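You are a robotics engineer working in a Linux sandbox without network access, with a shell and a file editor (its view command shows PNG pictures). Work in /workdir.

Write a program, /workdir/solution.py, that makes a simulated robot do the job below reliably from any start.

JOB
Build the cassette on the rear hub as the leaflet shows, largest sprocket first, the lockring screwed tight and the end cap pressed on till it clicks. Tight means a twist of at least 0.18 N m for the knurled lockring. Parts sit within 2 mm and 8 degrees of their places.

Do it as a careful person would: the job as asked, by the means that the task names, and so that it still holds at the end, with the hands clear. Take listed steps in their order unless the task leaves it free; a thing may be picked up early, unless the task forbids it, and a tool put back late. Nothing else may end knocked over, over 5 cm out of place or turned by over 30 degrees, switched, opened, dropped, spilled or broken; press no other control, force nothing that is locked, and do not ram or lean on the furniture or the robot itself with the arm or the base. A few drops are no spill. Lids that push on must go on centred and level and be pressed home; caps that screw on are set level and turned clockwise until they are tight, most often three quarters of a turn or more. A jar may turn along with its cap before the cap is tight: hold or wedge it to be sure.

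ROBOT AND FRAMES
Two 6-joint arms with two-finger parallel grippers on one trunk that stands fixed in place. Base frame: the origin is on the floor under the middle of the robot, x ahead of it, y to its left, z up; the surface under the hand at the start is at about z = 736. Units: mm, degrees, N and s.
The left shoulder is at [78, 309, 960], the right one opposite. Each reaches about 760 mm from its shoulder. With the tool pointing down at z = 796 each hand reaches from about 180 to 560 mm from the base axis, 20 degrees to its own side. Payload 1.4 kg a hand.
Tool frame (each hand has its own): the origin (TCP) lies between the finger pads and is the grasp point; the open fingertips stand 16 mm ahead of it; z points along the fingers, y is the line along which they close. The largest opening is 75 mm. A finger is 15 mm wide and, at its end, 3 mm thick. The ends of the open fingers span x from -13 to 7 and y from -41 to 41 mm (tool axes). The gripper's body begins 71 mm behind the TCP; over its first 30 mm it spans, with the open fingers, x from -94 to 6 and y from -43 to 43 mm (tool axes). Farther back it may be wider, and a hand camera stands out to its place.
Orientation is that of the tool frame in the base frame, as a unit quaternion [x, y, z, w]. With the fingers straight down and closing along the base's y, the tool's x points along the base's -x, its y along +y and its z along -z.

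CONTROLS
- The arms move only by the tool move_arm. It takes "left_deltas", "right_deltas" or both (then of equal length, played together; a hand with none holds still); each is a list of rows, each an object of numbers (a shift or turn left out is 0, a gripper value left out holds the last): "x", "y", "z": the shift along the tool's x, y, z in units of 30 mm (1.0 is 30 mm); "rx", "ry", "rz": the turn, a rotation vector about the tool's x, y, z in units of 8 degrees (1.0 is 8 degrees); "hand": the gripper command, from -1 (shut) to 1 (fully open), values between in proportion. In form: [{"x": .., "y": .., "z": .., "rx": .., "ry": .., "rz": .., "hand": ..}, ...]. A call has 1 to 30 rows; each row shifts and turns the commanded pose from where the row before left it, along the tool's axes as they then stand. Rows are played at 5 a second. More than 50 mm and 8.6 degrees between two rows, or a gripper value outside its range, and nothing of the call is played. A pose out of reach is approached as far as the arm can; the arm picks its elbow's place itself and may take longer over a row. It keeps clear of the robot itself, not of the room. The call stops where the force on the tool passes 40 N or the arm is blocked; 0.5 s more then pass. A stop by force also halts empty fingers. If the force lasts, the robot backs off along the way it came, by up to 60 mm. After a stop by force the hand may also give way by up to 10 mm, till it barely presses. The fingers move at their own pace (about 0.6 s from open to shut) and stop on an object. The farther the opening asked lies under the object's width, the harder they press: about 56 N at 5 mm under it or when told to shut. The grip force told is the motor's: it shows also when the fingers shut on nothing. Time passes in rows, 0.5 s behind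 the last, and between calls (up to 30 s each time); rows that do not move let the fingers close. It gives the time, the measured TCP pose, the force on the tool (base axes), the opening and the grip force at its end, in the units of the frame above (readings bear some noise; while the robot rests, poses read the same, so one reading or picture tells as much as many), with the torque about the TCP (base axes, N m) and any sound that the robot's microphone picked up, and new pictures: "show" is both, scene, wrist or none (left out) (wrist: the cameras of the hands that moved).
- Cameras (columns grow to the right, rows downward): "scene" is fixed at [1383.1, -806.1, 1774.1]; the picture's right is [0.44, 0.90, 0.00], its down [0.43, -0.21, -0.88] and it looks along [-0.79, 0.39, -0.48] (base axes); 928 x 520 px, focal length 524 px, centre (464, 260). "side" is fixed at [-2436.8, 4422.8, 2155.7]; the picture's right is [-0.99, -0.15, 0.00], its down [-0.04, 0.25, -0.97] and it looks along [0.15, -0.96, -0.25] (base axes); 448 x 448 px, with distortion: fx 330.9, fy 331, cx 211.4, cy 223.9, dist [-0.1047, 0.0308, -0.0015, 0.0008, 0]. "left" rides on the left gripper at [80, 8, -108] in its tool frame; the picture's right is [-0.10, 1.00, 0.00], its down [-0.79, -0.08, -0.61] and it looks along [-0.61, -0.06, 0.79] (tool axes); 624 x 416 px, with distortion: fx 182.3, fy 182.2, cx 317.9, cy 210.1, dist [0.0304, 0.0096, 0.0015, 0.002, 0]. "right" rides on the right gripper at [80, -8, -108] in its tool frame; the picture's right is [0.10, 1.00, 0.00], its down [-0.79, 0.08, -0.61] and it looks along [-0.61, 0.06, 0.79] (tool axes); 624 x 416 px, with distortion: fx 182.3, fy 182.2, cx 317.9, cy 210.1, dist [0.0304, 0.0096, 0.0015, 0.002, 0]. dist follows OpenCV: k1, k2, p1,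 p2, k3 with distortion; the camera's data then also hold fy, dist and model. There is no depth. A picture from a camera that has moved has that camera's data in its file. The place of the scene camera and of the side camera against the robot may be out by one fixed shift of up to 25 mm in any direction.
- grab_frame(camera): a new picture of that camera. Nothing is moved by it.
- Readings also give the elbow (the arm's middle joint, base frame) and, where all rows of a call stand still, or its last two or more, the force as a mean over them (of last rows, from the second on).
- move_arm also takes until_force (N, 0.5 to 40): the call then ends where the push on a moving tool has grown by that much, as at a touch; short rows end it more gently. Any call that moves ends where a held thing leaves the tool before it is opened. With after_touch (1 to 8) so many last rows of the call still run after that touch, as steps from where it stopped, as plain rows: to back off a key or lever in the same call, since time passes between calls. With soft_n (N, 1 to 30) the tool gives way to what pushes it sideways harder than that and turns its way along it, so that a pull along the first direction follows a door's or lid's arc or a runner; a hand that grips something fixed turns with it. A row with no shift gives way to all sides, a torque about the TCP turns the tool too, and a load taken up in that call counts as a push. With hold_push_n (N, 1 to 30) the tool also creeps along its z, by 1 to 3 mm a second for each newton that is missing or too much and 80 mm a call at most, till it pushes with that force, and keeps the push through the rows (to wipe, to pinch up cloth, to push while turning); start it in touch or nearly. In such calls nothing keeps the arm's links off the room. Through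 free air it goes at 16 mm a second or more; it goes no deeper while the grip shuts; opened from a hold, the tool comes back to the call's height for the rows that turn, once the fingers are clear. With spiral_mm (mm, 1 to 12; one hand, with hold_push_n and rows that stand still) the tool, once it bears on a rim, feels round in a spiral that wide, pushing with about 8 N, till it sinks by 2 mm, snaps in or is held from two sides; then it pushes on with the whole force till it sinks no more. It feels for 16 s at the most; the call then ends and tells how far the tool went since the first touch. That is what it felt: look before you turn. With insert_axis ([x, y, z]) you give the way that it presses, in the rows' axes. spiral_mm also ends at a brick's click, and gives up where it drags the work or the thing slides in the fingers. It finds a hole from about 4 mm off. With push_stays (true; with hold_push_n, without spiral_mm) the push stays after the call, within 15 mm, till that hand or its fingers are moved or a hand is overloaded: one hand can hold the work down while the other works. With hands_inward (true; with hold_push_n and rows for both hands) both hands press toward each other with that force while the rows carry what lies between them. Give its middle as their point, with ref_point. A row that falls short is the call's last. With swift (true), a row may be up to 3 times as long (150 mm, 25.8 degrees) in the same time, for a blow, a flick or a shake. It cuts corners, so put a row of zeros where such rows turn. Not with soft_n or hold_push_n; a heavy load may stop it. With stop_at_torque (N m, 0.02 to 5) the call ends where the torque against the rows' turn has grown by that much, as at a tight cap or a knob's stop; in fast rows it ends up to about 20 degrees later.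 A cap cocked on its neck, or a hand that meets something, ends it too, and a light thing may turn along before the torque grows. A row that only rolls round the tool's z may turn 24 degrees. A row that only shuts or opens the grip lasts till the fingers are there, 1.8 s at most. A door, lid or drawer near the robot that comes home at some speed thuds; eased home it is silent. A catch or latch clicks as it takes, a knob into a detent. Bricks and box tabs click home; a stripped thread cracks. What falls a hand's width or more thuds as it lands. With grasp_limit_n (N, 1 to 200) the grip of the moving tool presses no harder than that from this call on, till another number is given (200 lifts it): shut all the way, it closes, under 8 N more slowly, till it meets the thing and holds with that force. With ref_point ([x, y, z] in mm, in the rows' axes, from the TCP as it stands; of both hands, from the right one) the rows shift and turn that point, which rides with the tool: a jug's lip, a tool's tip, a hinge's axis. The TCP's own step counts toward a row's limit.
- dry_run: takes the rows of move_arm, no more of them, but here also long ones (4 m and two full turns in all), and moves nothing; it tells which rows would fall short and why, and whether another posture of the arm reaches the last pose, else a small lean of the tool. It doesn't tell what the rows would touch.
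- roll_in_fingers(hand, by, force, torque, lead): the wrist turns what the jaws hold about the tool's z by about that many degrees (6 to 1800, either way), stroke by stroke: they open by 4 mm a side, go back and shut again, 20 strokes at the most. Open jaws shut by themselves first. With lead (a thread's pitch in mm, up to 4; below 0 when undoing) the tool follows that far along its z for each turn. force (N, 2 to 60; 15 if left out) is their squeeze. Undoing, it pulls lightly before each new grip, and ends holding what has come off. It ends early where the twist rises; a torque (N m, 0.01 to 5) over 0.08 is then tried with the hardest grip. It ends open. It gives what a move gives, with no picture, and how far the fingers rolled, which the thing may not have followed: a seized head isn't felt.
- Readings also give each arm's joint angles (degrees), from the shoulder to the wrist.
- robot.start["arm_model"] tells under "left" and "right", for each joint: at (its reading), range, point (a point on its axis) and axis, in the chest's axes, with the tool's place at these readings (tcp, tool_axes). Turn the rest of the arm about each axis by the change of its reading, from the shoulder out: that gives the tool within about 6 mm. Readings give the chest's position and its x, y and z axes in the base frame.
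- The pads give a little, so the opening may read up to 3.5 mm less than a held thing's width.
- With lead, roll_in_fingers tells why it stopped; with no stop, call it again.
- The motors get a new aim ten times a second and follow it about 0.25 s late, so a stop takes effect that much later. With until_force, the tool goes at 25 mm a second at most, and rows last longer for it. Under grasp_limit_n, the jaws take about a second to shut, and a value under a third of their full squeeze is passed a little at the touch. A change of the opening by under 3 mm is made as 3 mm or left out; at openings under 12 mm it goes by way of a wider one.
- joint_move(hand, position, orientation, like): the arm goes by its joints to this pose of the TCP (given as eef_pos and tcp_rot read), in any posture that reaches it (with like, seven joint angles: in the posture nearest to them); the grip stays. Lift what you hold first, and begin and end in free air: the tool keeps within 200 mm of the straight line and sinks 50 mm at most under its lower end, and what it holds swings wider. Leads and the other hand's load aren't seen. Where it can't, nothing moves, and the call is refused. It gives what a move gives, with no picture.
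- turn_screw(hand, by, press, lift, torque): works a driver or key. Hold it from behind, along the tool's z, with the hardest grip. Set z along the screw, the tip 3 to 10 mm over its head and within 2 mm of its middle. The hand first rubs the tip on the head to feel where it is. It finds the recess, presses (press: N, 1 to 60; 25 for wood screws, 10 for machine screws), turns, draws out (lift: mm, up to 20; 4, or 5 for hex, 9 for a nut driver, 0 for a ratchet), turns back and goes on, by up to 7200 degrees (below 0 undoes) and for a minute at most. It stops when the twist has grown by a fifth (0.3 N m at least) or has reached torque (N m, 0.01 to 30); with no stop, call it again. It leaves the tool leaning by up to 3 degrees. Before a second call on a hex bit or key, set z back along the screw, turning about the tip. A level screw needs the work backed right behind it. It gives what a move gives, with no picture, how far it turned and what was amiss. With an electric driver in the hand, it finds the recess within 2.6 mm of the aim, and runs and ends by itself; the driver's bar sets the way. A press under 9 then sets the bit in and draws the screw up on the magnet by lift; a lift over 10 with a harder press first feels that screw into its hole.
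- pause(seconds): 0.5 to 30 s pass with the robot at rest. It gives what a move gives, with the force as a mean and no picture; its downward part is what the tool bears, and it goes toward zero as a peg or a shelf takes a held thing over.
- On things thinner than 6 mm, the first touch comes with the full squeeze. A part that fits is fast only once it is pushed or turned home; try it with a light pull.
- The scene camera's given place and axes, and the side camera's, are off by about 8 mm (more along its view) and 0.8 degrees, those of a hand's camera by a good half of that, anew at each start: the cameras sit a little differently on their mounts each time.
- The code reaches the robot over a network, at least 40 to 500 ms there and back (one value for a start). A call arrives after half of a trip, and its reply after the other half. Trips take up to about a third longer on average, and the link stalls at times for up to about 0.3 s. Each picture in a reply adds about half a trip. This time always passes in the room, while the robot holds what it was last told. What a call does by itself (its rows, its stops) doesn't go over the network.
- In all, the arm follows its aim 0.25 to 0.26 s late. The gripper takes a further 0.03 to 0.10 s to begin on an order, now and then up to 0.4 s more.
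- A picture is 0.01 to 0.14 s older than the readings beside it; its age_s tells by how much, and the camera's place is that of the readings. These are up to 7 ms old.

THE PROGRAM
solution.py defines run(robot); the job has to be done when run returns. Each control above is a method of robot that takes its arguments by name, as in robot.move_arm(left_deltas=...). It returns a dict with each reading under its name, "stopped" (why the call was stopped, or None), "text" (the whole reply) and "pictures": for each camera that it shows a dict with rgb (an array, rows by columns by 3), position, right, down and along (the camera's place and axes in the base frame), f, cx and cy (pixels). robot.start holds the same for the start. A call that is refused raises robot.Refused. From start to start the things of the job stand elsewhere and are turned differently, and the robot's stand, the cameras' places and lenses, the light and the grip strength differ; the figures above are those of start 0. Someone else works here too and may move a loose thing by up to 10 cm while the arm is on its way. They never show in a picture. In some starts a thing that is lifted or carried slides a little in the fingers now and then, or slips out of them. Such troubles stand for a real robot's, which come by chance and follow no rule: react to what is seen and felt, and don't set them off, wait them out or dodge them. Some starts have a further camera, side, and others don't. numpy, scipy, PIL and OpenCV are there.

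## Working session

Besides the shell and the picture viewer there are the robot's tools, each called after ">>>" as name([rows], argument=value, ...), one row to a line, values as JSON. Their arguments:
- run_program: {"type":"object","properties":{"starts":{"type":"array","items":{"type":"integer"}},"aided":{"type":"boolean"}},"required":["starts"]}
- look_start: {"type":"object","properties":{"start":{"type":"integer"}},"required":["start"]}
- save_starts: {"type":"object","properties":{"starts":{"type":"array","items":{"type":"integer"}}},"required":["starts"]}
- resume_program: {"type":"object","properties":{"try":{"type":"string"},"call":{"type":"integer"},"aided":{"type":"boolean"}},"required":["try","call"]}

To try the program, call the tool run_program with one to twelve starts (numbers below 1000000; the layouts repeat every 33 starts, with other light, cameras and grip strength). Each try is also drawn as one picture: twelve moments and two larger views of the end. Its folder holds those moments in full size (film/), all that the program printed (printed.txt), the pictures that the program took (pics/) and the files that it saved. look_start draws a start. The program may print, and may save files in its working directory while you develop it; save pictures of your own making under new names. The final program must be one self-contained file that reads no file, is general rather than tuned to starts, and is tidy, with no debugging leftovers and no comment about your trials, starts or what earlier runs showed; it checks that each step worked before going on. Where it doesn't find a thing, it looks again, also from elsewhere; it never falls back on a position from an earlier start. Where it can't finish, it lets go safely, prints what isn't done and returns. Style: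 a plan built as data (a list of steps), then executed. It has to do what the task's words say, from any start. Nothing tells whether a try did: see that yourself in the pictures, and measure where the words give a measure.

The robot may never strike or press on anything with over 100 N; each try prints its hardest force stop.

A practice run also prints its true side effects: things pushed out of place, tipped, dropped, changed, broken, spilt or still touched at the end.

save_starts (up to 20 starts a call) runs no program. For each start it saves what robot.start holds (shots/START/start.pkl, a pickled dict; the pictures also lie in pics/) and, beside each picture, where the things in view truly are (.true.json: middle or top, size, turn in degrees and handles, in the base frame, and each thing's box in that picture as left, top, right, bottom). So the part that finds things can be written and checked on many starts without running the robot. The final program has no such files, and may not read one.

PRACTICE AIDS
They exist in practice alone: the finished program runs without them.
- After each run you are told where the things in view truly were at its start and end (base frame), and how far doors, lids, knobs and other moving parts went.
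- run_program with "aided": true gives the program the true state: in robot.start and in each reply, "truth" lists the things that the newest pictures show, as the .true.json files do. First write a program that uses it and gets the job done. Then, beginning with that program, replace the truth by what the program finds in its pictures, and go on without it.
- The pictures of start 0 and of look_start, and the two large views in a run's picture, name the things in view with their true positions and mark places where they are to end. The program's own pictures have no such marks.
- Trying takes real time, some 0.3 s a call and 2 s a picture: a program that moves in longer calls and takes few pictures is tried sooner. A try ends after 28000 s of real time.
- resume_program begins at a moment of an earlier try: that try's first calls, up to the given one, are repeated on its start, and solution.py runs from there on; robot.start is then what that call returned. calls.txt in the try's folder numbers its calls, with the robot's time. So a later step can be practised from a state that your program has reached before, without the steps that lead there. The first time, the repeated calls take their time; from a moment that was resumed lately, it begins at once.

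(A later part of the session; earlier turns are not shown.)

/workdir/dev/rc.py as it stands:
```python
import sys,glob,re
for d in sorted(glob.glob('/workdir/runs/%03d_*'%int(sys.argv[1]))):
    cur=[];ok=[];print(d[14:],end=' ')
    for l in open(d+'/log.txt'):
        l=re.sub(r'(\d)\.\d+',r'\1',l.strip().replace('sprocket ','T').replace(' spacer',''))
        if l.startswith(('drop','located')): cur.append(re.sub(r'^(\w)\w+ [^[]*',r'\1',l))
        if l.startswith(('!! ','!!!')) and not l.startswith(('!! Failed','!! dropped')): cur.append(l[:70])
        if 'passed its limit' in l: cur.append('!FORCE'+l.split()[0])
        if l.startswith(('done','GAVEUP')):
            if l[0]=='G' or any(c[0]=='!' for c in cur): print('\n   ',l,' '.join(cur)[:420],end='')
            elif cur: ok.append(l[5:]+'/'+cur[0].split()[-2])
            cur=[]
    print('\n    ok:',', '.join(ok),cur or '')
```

>>> run_program(starts=[0,7,35,46,89,21], aided=true)

```text
start 0: the program ran to its end; ended at 344 s after 308 calls; force stops 0; side effects: none; picture: runs/029_start0/film.png
truly, at the start (base frame, mm): thick spacer middle [479.0, -200.0, 762.0], turned -94.0 degrees; seventeen tooth sprocket middle [614.0, 277.0, 761.0], turned -63.0 degrees; thin spacer middle [389.0, -114.0, 761.0], turned -94.0 degrees; sixteen tooth sprocket middle [422.0, 290.0, 761.0], turned -86.0 degrees; thin spacer middle [384.0, -194.0, 761.0], turned -94.0 degrees; fifteen tooth sprocket middle [512.0, 193.0, 761.0], turned -109.0 degrees; thin spacer middle [378.0, -274.0, 761.0], turned -94.0 degrees; fourteen tooth sprocket middle [410.0, 110.0, 761.0], turned -132.0 degrees; thin spacer middle [473.0, -280.0, 761.0], turned -94.0 degrees; thirteen tooth sprocket middle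 [601.0, 97.0, 761.0], turned -155.0 degrees; thin spacer middle [568.0, -287.0, 761.0], turned -94.0 degrees; twelve tooth sprocket middle [518.0, 283.0, 761.0], turned -178.0 degrees; thin spacer middle [574.0, -207.0, 761.0], turned -94.0 degrees; eleven tooth sprocket middle [416.0, 200.0, 761.0], turned 159.0 degrees; knurled lockring middle [484.0, -121.0, 762.0], turned -4.0 degrees; axle end cap middle [579.0, -127.0, 762.0], turned -4.0 degrees
truly, at the end (base frame, mm): seventeen tooth sprocket middle [502.0, -6.0, 861.0], turned -94.0 degrees; sixteen tooth sprocket middle [502.0, -7.0, 866.0], turned -94.0 degrees; thin spacer middle [384.0, -194.0, 761.0], turned -94.0 degrees; fifteen tooth sprocket middle [502.0, -6.0, 871.0], turned -154.0 degrees; fourteen tooth sprocket middle [410.0, 110.0, 761.0], turned -132.0 degrees; thin spacer middle [473.0, -280.0, 761.0], turned -94.0 degrees; thirteen tooth sprocket middle [601.0, 97.0, 761.0], turned -155.0 degrees; thin spacer middle [533.0, -174.0, 749.0], turned -72.0 degrees; twelve tooth sprocket middle [518.0, 283.0, 761.0], turned -178.0 degrees; thin spacer middle [574.0, -207.0, 761.0], turned -94.0 degrees; eleven tooth sprocket middle [416.0, 200.0, 761.0], turned 159.0 degrees; knurled lockring middle [484.0, -121.0, 762.0], turned -4.0 degrees; axle end cap middle [579.0, -127.0, 762.0], turned -4.0 degrees; freehub stand middle [502.0, -7.0, 829.0], turned -94.0 degrees; cassette kit board middle [492.0, -6.0, 759.0], turned -94.0 degrees; folded blue t-shirt middle [644.0, -485.0, 788.0], turned -94.0 degrees

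start 7: the program ran to its end; ended at 74 s after 56 calls; force stops 0; side effects: none; picture: runs/029_start7/film.png
truly, at the start (base frame, mm): thick spacer middle [406.0, -121.0, 771.0], turned -87.0 degrees; seventeen tooth sprocket middle [485.0, 368.0, 769.0], turned -56.0 degrees; thin spacer middle [308.0, -46.0, 770.0], turned -87.0 degrees; sixteen tooth sprocket middle [294.0, 359.0, 769.0], turned -79.0 degrees; thin spacer middle [311.0, -126.0, 770.0], turned -87.0 degrees; fifteen tooth sprocket middle [394.0, 273.0, 769.0], turned -102.0 degrees; thin spacer middle [315.0, -206.0, 770.0], turned -87.0 degrees; fourteen tooth sprocket middle [302.0, 179.0, 769.0], turned -125.0 degrees; thin spacer middle [410.0, -201.0, 770.0], turned -87.0 degrees; thirteen tooth sprocket middle [494.0, 188.0, 769.0], turned -148.0 degrees; thin spacer middle [505.0, -197.0, 770.0], turned -87.0 degrees; twelve tooth sprocket middle [390.0, 363.0, 769.0], turned -171.0 degrees; thin spacer middle [501.0, -117.0, 770.0], turned -87.0 degrees; eleven tooth sprocket middle [298.0, 269.0, 769.0], turned 166.0 degrees; knurled lockring middle [403.0, -41.0, 771.0], turned 3.0 degrees; axle end cap middle [497.0, -37.0, 771.0], turned 3.0 degrees
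truly, at the end (base frame, mm): thick spacer middle [422.0, -113.0, 768.0], turned -81.0 degrees; seventeen tooth sprocket middle [485.0, 368.0, 769.0], turned -56.0 degrees; thin spacer middle [308.0, -46.0, 770.0], turned -87.0 degrees; sixteen tooth sprocket middle [294.0, 359.0, 769.0], turned -79.0 degrees; thin spacer middle [311.0, -126.0, 770.0], turned -87.0 degrees; fifteen tooth sprocket middle [394.0, 273.0, 769.0], turned -102.0 degrees; thin spacer middle [315.0, -206.0, 770.0], turned -87.0 degrees; fourteen tooth sprocket middle [302.0, 179.0, 769.0], turned -125.0 degrees; thin spacer middle [410.0, -201.0, 770.0], turned -87.0 degrees; thirteen tooth sprocket middle [494.0, 188.0, 769.0], turned -148.0 degrees; thin spacer middle [505.0, -197.0, 770.0], turned -87.0 degrees; twelve tooth sprocket middle [390.0, 363.0, 769.0], turned -171.0 degrees; thin spacer middle [501.0, -117.0, 770.0], turned -87.0 degrees; eleven tooth sprocket middle [298.0, 269.0, 769.0], turned 166.0 degrees; knurled lockring middle [403.0, -41.0, 771.0], turned 3.0 degrees; axle end cap middle [497.0, -37.0, 771.0], turned 3.0 degrees

start 35: the program ran to its end; ended at 159 s after 131 calls; force stops 0; side effects: none; picture: runs/029_start35/film.png
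truly, at the start (base frame, mm): thick spacer middle [499.0, -95.0, 774.0], turned -83.0 degrees; seventeen tooth sprocket middle [544.0, 398.0, 772.0], turned -52.0 degrees; thin spacer middle [396.0, -27.0, 773.0], turned -83.0 degrees; sixteen tooth sprocket middle [353.0, 376.0, 772.0], turned -75.0 degrees; thin spacer middle [405.0, -106.0, 773.0], turned -83.0 degrees; fifteen tooth sprocket middle [459.0, 298.0, 772.0], turned -98.0 degrees; thin spacer middle [414.0, -186.0, 773.0], turned -83.0 degrees; fourteen tooth sprocket middle [374.0, 197.0, 772.0], turned -121.0 degrees; thin spacer middle [509.0, -175.0, 773.0], turned -83.0 degrees; thirteen tooth sprocket middle [565.0, 220.0, 772.0], turned -144.0 degrees; twelve tooth sprocket middle [449.0, 387.0, 772.0], turned -167.0 degrees; thin spacer middle [594.0, -84.0, 773.0], turned -83.0 degrees; eleven tooth sprocket middle [364.0, 287.0, 772.0], turned 170.0 degrees; knurled lockring middle [490.0, -16.0, 774.0], turned 7.0 degrees; axle end cap middle [584.0, -5.0, 774.0], turned 7.0 degrees; freehub stand middle [486.0, 100.0, 841.0], turned -83.0 degrees
truly, at the end (base frame, mm): thick spacer middle [487.0, 100.0, 870.0], turned -66.0 degrees; seventeen tooth sprocket middle [487.0, 100.0, 873.0], turned -83.0 degrees; thin spacer middle [405.0, -13.0, 770.0], turned -82.0 degrees; sixteen tooth sprocket middle [353.0, 376.0, 772.0], turned -75.0 degrees; thin spacer middle [405.0, -106.0, 773.0], turned -83.0 degrees; fifteen tooth sprocket middle [459.0, 298.0, 772.0], turned -98.0 degrees; thin spacer middle [414.0, -186.0, 773.0], turned -83.0 degrees; fourteen tooth sprocket middle [374.0, 197.0, 772.0], turned -121.0 degrees; thin spacer middle [509.0, -175.0, 773.0], turned -83.0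 degrees; thirteen tooth sprocket middle [565.0, 220.0, 772.0], turned -144.0 degrees; thin spacer middle [603.0, -164.0, 773.0], turned -83.0 degrees; twelve tooth sprocket middle [449.0, 387.0, 772.0], turned -167.0 degrees; thin spacer middle [594.0, -84.0, 773.0], turned -83.0 degrees; eleven tooth sprocket middle [364.0, 287.0, 772.0], turned 170.0 degrees; knurled lockring middle [490.0, -16.0, 774.0], turned 7.0 degrees; axle end cap middle [584.0, -5.0, 774.0], turned 7.0 degrees

start 46: the program ran to its end; ended at 396 s after 326 calls; force stops 0; side effects: none; picture: runs/029_start46/film.png
truly, at the start (base frame, mm): thick spacer middle [477.0, -301.0, 764.0], turned -95.0 degrees; seventeen tooth sprocket middle [621.0, 174.0, 762.0], turned -64.0 degrees; thin spacer middle [389.0, -213.0, 763.0], turned -95.0 degrees; sixteen tooth sprocket middle [430.0, 190.0, 762.0], turned -87.0 degrees; thin spacer middle [383.0, -292.0, 763.0], turned -95.0 degrees; fifteen tooth sprocket middle [518.0, 92.0, 762.0], turned -110.0 degrees; thin spacer middle [376.0, -372.0, 763.0], turned -95.0 degrees; fourteen tooth sprocket middle [414.0, 11.0, 762.0], turned -133.0 degrees; thin spacer middle [470.0, -380.0, 763.0], turned -95.0 degrees; thirteen tooth sprocket middle [605.0, -6.0, 762.0], turned -156.0 degrees; thin spacer middle [565.0, -389.0, 763.0], turned -95.0 degrees; twelve tooth sprocket middle [525.0, 182.0, 762.0], turned -179.0 degrees; thin spacer middle [572.0, -309.0, 763.0], turned -95.0 degrees; eleven tooth sprocket middle [422.0, 101.0, 762.0], turned 158.0 degrees; knurled lockring middle [484.0, -221.0, 764.0], turned -5.0 degrees
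truly, at the end (base frame, mm): thick spacer middle [504.0, -109.0, 860.0], turned -77.0 degrees; seventeen tooth sprocket middle [620.0, 174.0, 762.0], turned -7.0 degrees; thin spacer middle [390.0, -213.0, 763.0], turned -95.0 degrees; sixteen tooth sprocket middle [430.0, 190.0, 762.0], turned -87.0 degrees; thin spacer middle [383.0, -293.0, 763.0], turned -95.0 degrees; fifteen tooth sprocket middle [518.0, 92.0, 762.0], turned -110.0 degrees; thin spacer middle [376.0, -372.0, 763.0], turned -95.0 degrees; fourteen tooth sprocket middle [414.0, 11.0, 762.0], turned -133.0 degrees; thin spacer middle [470.0, -381.0, 763.0], turned -95.0 degrees; thirteen tooth sprocket middle [605.0, -6.0, 762.0], turned -156.0 degrees; thin spacer middle [565.0, -389.0, 763.0], turned -95.0 degrees; twelve tooth sprocket middle [526.0, 182.0, 762.0], turned -179.0 degrees; thin spacer middle [572.0, -309.0, 763.0], turned -95.0 degrees; eleven tooth sprocket middle [422.0, 100.0, 762.0], turned 158.0 degrees; knurled lockring middle [484.0, -221.0, 764.0], turned -5.0 degrees; axle end cap middle [579.0, -230.0, 764.0], turned -5.0 degrees

start 89: the program ran to its end; ended at 316 s after 276 calls; force stops 0; side effects: none; picture: runs/029_start89/film.png
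truly, at the start (base frame, mm): thick spacer middle [519.0, -216.0, 775.0], turned -86.0 degrees; seventeen tooth sprocket middle [589.0, 275.0, 774.0], turned -55.0 degrees; thin spacer middle [419.0, -142.0, 775.0], turned -86.0 degrees; sixteen tooth sprocket middle [397.0, 262.0, 774.0], turned -78.0 degrees; thin spacer middle [424.0, -222.0, 775.0], turned -86.0 degrees; fifteen tooth sprocket middle [499.0, 178.0, 774.0], turned -101.0 degrees; thin spacer middle [430.0, -302.0, 775.0], turned -86.0 degrees; fourteen tooth sprocket middle [409.0, 82.0, 774.0], turned -124.0 degrees; thin spacer middle [524.0, -296.0, 775.0], turned -86.0 degrees; thirteen tooth sprocket middle [601.0, 95.0, 774.0], turned -147.0 degrees; twelve tooth sprocket middle [493.0, 268.0, 774.0], turned -170.0 degrees; thin spacer middle [614.0, -210.0, 775.0], turned -86.0 degrees; eleven tooth sprocket middle [403.0, 172.0, 774.0], turned 167.0 degrees; knurled lockring middle [514.0, -136.0, 776.0], turned 4.0 degrees; axle end cap middle [609.0, -130.0, 776.0], turned 4.0 degrees; freehub stand middle [516.0, -21.0, 842.0], turned -86.0 degrees
truly, at the end (base frame, mm): seventeen tooth sprocket middle [516.0, -21.0, 874.0], turned -86.0 degrees; sixteen tooth sprocket middle [516.0, -21.0, 879.0], turned -86.0 degrees; thin spacer middle [424.0, -222.0, 775.0], turned -86.0 degrees; fifteen tooth sprocket middle [499.0, 179.0, 774.0], turned -101.0 degrees; thin spacer middle [420.0, -141.0, 775.0], turned -67.0 degrees; fourteen tooth sprocket middle [409.0, 82.0, 774.0], turned -124.0 degrees; thin spacer middle [524.0, -296.0, 775.0], turned -86.0 degrees; thirteen tooth sprocket middle [601.0, 95.0, 774.0], turned -147.0 degrees; thin spacer middle [619.0, -290.0,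 775.0], turned -86.0 degrees; twelve tooth sprocket middle [493.0, 268.0, 774.0], turned -170.0 degrees; thin spacer middle [614.0, -210.0, 775.0], turned -86.0 degrees; eleven tooth sprocket middle [403.0, 172.0, 774.0], turned 167.0 degrees; knurled lockring middle [514.0, -136.0, 776.0], turned 4.0 degrees; axle end cap middle [609.0, -130.0, 776.0], turned 4.0 degrees; freehub stand middle [516.0, -21.0, 842.0], turned -86.0 degrees; cassette kit board middle [506.0, -21.0, 773.0], turned -86.0 degrees

start 21: the program ran to its end; ended at 625 s after 570 calls; force stops 1, the hardest at 49 N; side effects: none; picture: runs/029_start21/film.png
truly, at the start (base frame, mm): thick spacer middle [399.0, -250.0, 763.0], turned -96.0 degrees; seventeen tooth sprocket middle [549.0, 223.0, 761.0], turned -65.0 degrees; thin spacer middle [312.0, -160.0, 762.0], turned -96.0 degrees; sixteen tooth sprocket middle [358.0, 242.0, 761.0], turned -88.0 degrees; thin spacer middle [304.0, -240.0, 762.0], turned -96.0 degrees; fifteen tooth sprocket middle [445.0, 143.0, 761.0], turned -111.0 degrees; thin spacer middle [296.0, -320.0, 762.0], turned -96.0 degrees; fourteen tooth sprocket middle [340.0, 63.0, 761.0], turned -134.0 degrees; thin spacer middle [391.0, -329.0, 762.0], turned -96.0 degrees; thirteen tooth sprocket middle [531.0, 44.0, 761.0], turned -157.0 degrees; thin spacer middle [485.0, -339.0, 762.0], turned -96.0 degrees; twelve tooth sprocket middle [454.0, 232.0, 761.0], turned -180.0 degrees; thin spacer middle [493.0, -259.0, 762.0], turned -96.0 degrees; eleven tooth sprocket middle [349.0, 152.0, 761.0], turned 157.0 degrees; knurled lockring middle [407.0, -170.0, 763.0], turned -6.0 degrees; axle end cap middle [501.0, -180.0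, 763.0], turned -6.0 degrees
truly, at the end (base frame, mm): thick spacer middle [432.0, -57.0, 858.0], turned -66.0 degrees; seventeen tooth sprocket middle [379.0, -41.0, 749.0], turned -92.0 degrees; sixteen tooth sprocket middle [432.0, -57.0, 865.0], turned -95.0 degrees; thin spacer middle [305.0, -240.0, 762.0], turned -96.0 degrees; fifteen tooth sprocket middle [445.0, 118.0, 759.0], turned -126.0 degrees; thin spacer middle [432.0, -57.0, 867.0], turned -27.0 degrees; fourteen tooth sprocket middle [341.0, 63.0, 761.0], turned -134.0 degrees; thin spacer middle [391.0, -329.0, 762.0], turned -96.0 degrees; thirteen tooth sprocket middle [532.0, 44.0, 761.0], turned -157.0 degrees; thin spacer middle [486.0, -339.0, 762.0], turned -96.0 degrees; twelve tooth sprocket middle [454.0, 232.0, 761.0], turned -180.0 degrees; thin spacer middle [494.0, -259.0, 762.0], turned -96.0 degrees; eleven tooth sprocket middle [350.0, 153.0, 761.0], turned 157.0 degrees; knurled lockring middle [407.0, -170.0, 763.0], turned -6.0 degrees; axle end cap middle [502.0, -180.0, 763.0], turned -6.0 degrees; freehub stand middle [432.0, -57.0, 830.0], turned -96.0 degrees
```

```bash
cd /workdir/dev; python rc.py 29 | cut -c1-400; for s in 0 7 35 46 89 21; do grep -A40 '^!!!' ../runs/029_start$s/log.txt | grep -E "^!!!|File|Error" | cut -c1-150 | (head -1; tail -3); done; grep -A30 '^!!!' ../runs/029_start7/log.txt | grep -v "\^\^" | cut -c1-170
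```

```text
029_start0 
    ok:  ['d[42 -165 -0] 0 -68', 'l[39 -109 44] 0 true [42 -165 -0] 0 -68', '!!! TypeError("can\'t multiply sequence by non-int of type \'numpy.bool\'']
029_start21 
    GAVEUP T17 d[-96 9 -0] 0 -90 l[-96 9 -0] 0 true [-96 9 -0] 0 -90 !! the T17 could not be gripped l[-69 8 0] 1 true [-69 7 -0] 0 -86 !! the T17 could not be gripped l[-75 22 0] 0 true [-72 20 -0] 0 -83 !! the right arm does not reach l[-75 22 0] 0 true [-72 20 -0] 0 -83 !! the T17 could not be gripped
    ok:  ['d[-1 175 10] 18 -121', '!FORCEc540', '!! stopped in row 3 (left hand): the force on the tool passed its limi', '!FORCE!!', 'l[-3 154 40] 0 true [-1 175 10] 18 -120', '!!! TypeError("can\'t multiply sequence by non-int of type \'numpy.bool\'']
029_start35 
    ok:  ['d[-93 -102 9] 27 -88', 'l[-97 -65 42] 0 true [-93 -102 9] 27 -88', '!!! TypeError("can\'t multiply sequence by non-int of type \'numpy.bool\'']
029_start46 
    ok:  ['d[-4 104 -0] 0 -89', 'l[-4 104 0] 0 true [-4 104 -0] 0 -89', '!! the T17 could not be gripped', 'l[7 90 0] 0 true [8 89 -0] 0 -95', '!! the T17 could not be gripped', 'l[0 95 0] 0 true [0 94 -0] 0 -81', '!! the T17 could not be gripped', 'l[4 80 0] 0 true [4 79 -0] 0 -79', 'l[95 290 11] 4 true [90 290 12] 0 -1', '!! TypeError("can\'t multiply sequence by non-int of type \'numpy.bool\'"'
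029_start7 
    ok:  ['d[6 -187 9] 27 -83', 'l[41 -155 40] 0 true [6 -187 9] 27 -83', '!!! TypeError("can\'t multiply sequence by non-int of type \'numpy.bool\'']
029_start89 
    ok:  ['d[-95 -65 0] 0 -61', 'l[-95 -65 0] 0 true [-95 -65 0] 0 -61', 'l[-105 -115 11] 0 true [-104 -113 12] 0 -70', '!! TypeError("can\'t multiply sequence by non-int of type \'numpy.bool\'"', '!!! TypeError("can\'t multiply sequence by non-int of type \'numpy.bool\'']
!!! TypeError("can't multiply sequence by non-int of type 'numpy.bool'")Traceback (most recent call last):
!!! TypeError("can't multiply sequence by non-int of type 'numpy.bool'")Traceback (most recent call last):
!!! TypeError("can't multiply sequence by non-int of type 'numpy.bool'")Traceback (most recent call last):
!!! TypeError("can't multiply sequence by non-int of type 'numpy.bool'")Traceback (most recent call last):
!!! TypeError("can't multiply sequence by non-int of type 'numpy.bool'")Traceback (most recent call last):
!!! TypeError("can't multiply sequence by non-int of type 'numpy.bool'")Traceback (most recent call last):
!!! TypeError("can't multiply sequence by non-int of type 'numpy.bool'")Traceback (most recent call last):
  File "solution.py", line 1503, in run
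    try: _run(_Robot(robot))
  File "solution.py", line 1561, in _run
    try: job.do(step,step is PLAN[0]);note('done',step.part)
  File "solution.py", line 1392, in do
    self.locate(part)
  File "solution.py", line 1553, in _lc
    try: _loc(job,part)
  File "solution.py", line 1009, in locate
    found = self.look_for(part, place, last)
  File "solution.py", line 995, in look_for
    fits += [on_post] * (on_post.support > GOOD_PART + 0.05)
            ~~~~~~~~~~^~~~~~~~~~~~~~~~~~~~~~~~~~~~~~~~~~~~~~
TypeError: can't multiply sequence by non-int of type 'numpy.bool'

== step 99  after call 40 cpu 7
   c41 t56 l 3r  p[306.2 285.4 975.0] F[-0.6 -0.8 -1.6] M[0.01, -0.05, 0.04] g19.7/0  
   c42 t57 r 3r  p[304.8 -144.8 971.5] F[0.4 -0.4 -0.8] M[0.05, -0.02, -0.01] g74.7/0  
   c43 t58 l 3r  p[301.8 283.6 960.4] F[-0.7 -0.3 0.0] M[0.04, -0.04, 0.02] g19.7/0  
look left #15 0.65 [-0.0 0.1 -0.5 -0.0 -0.0 0.0]
   c45 t60 l 6r  p[393.4 180.6 947.5] F[-4.2 2.4 -2.1] M[-0.01, -0.05, -0.04] g19.7/0  
look left #16 0.65 [1.0 1.7 0.7 0.4 -0.1 0.2]
   c47 t63 l 7r  p[386.1 332.7 878.1] F[-2.2 -0.3 0.3] M[0.02, 0.05, 0.04] g19.7/0  
look left #17 0.73 [1.8 -2.3 0.3 -0.4 0.3 -0.3]
   c49 t65 l 6r  p[302.0 284.7 959.9] F[2.8 0.5 2.0] M[0.01, 0.02, -0.03] g19.7/0  
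   c50 t66 r 3r  p[302.9 -146.5 958.3] F[2.5 0.8 1.3] M[0.0, 0.05, 0.04] g74.7/0  
```

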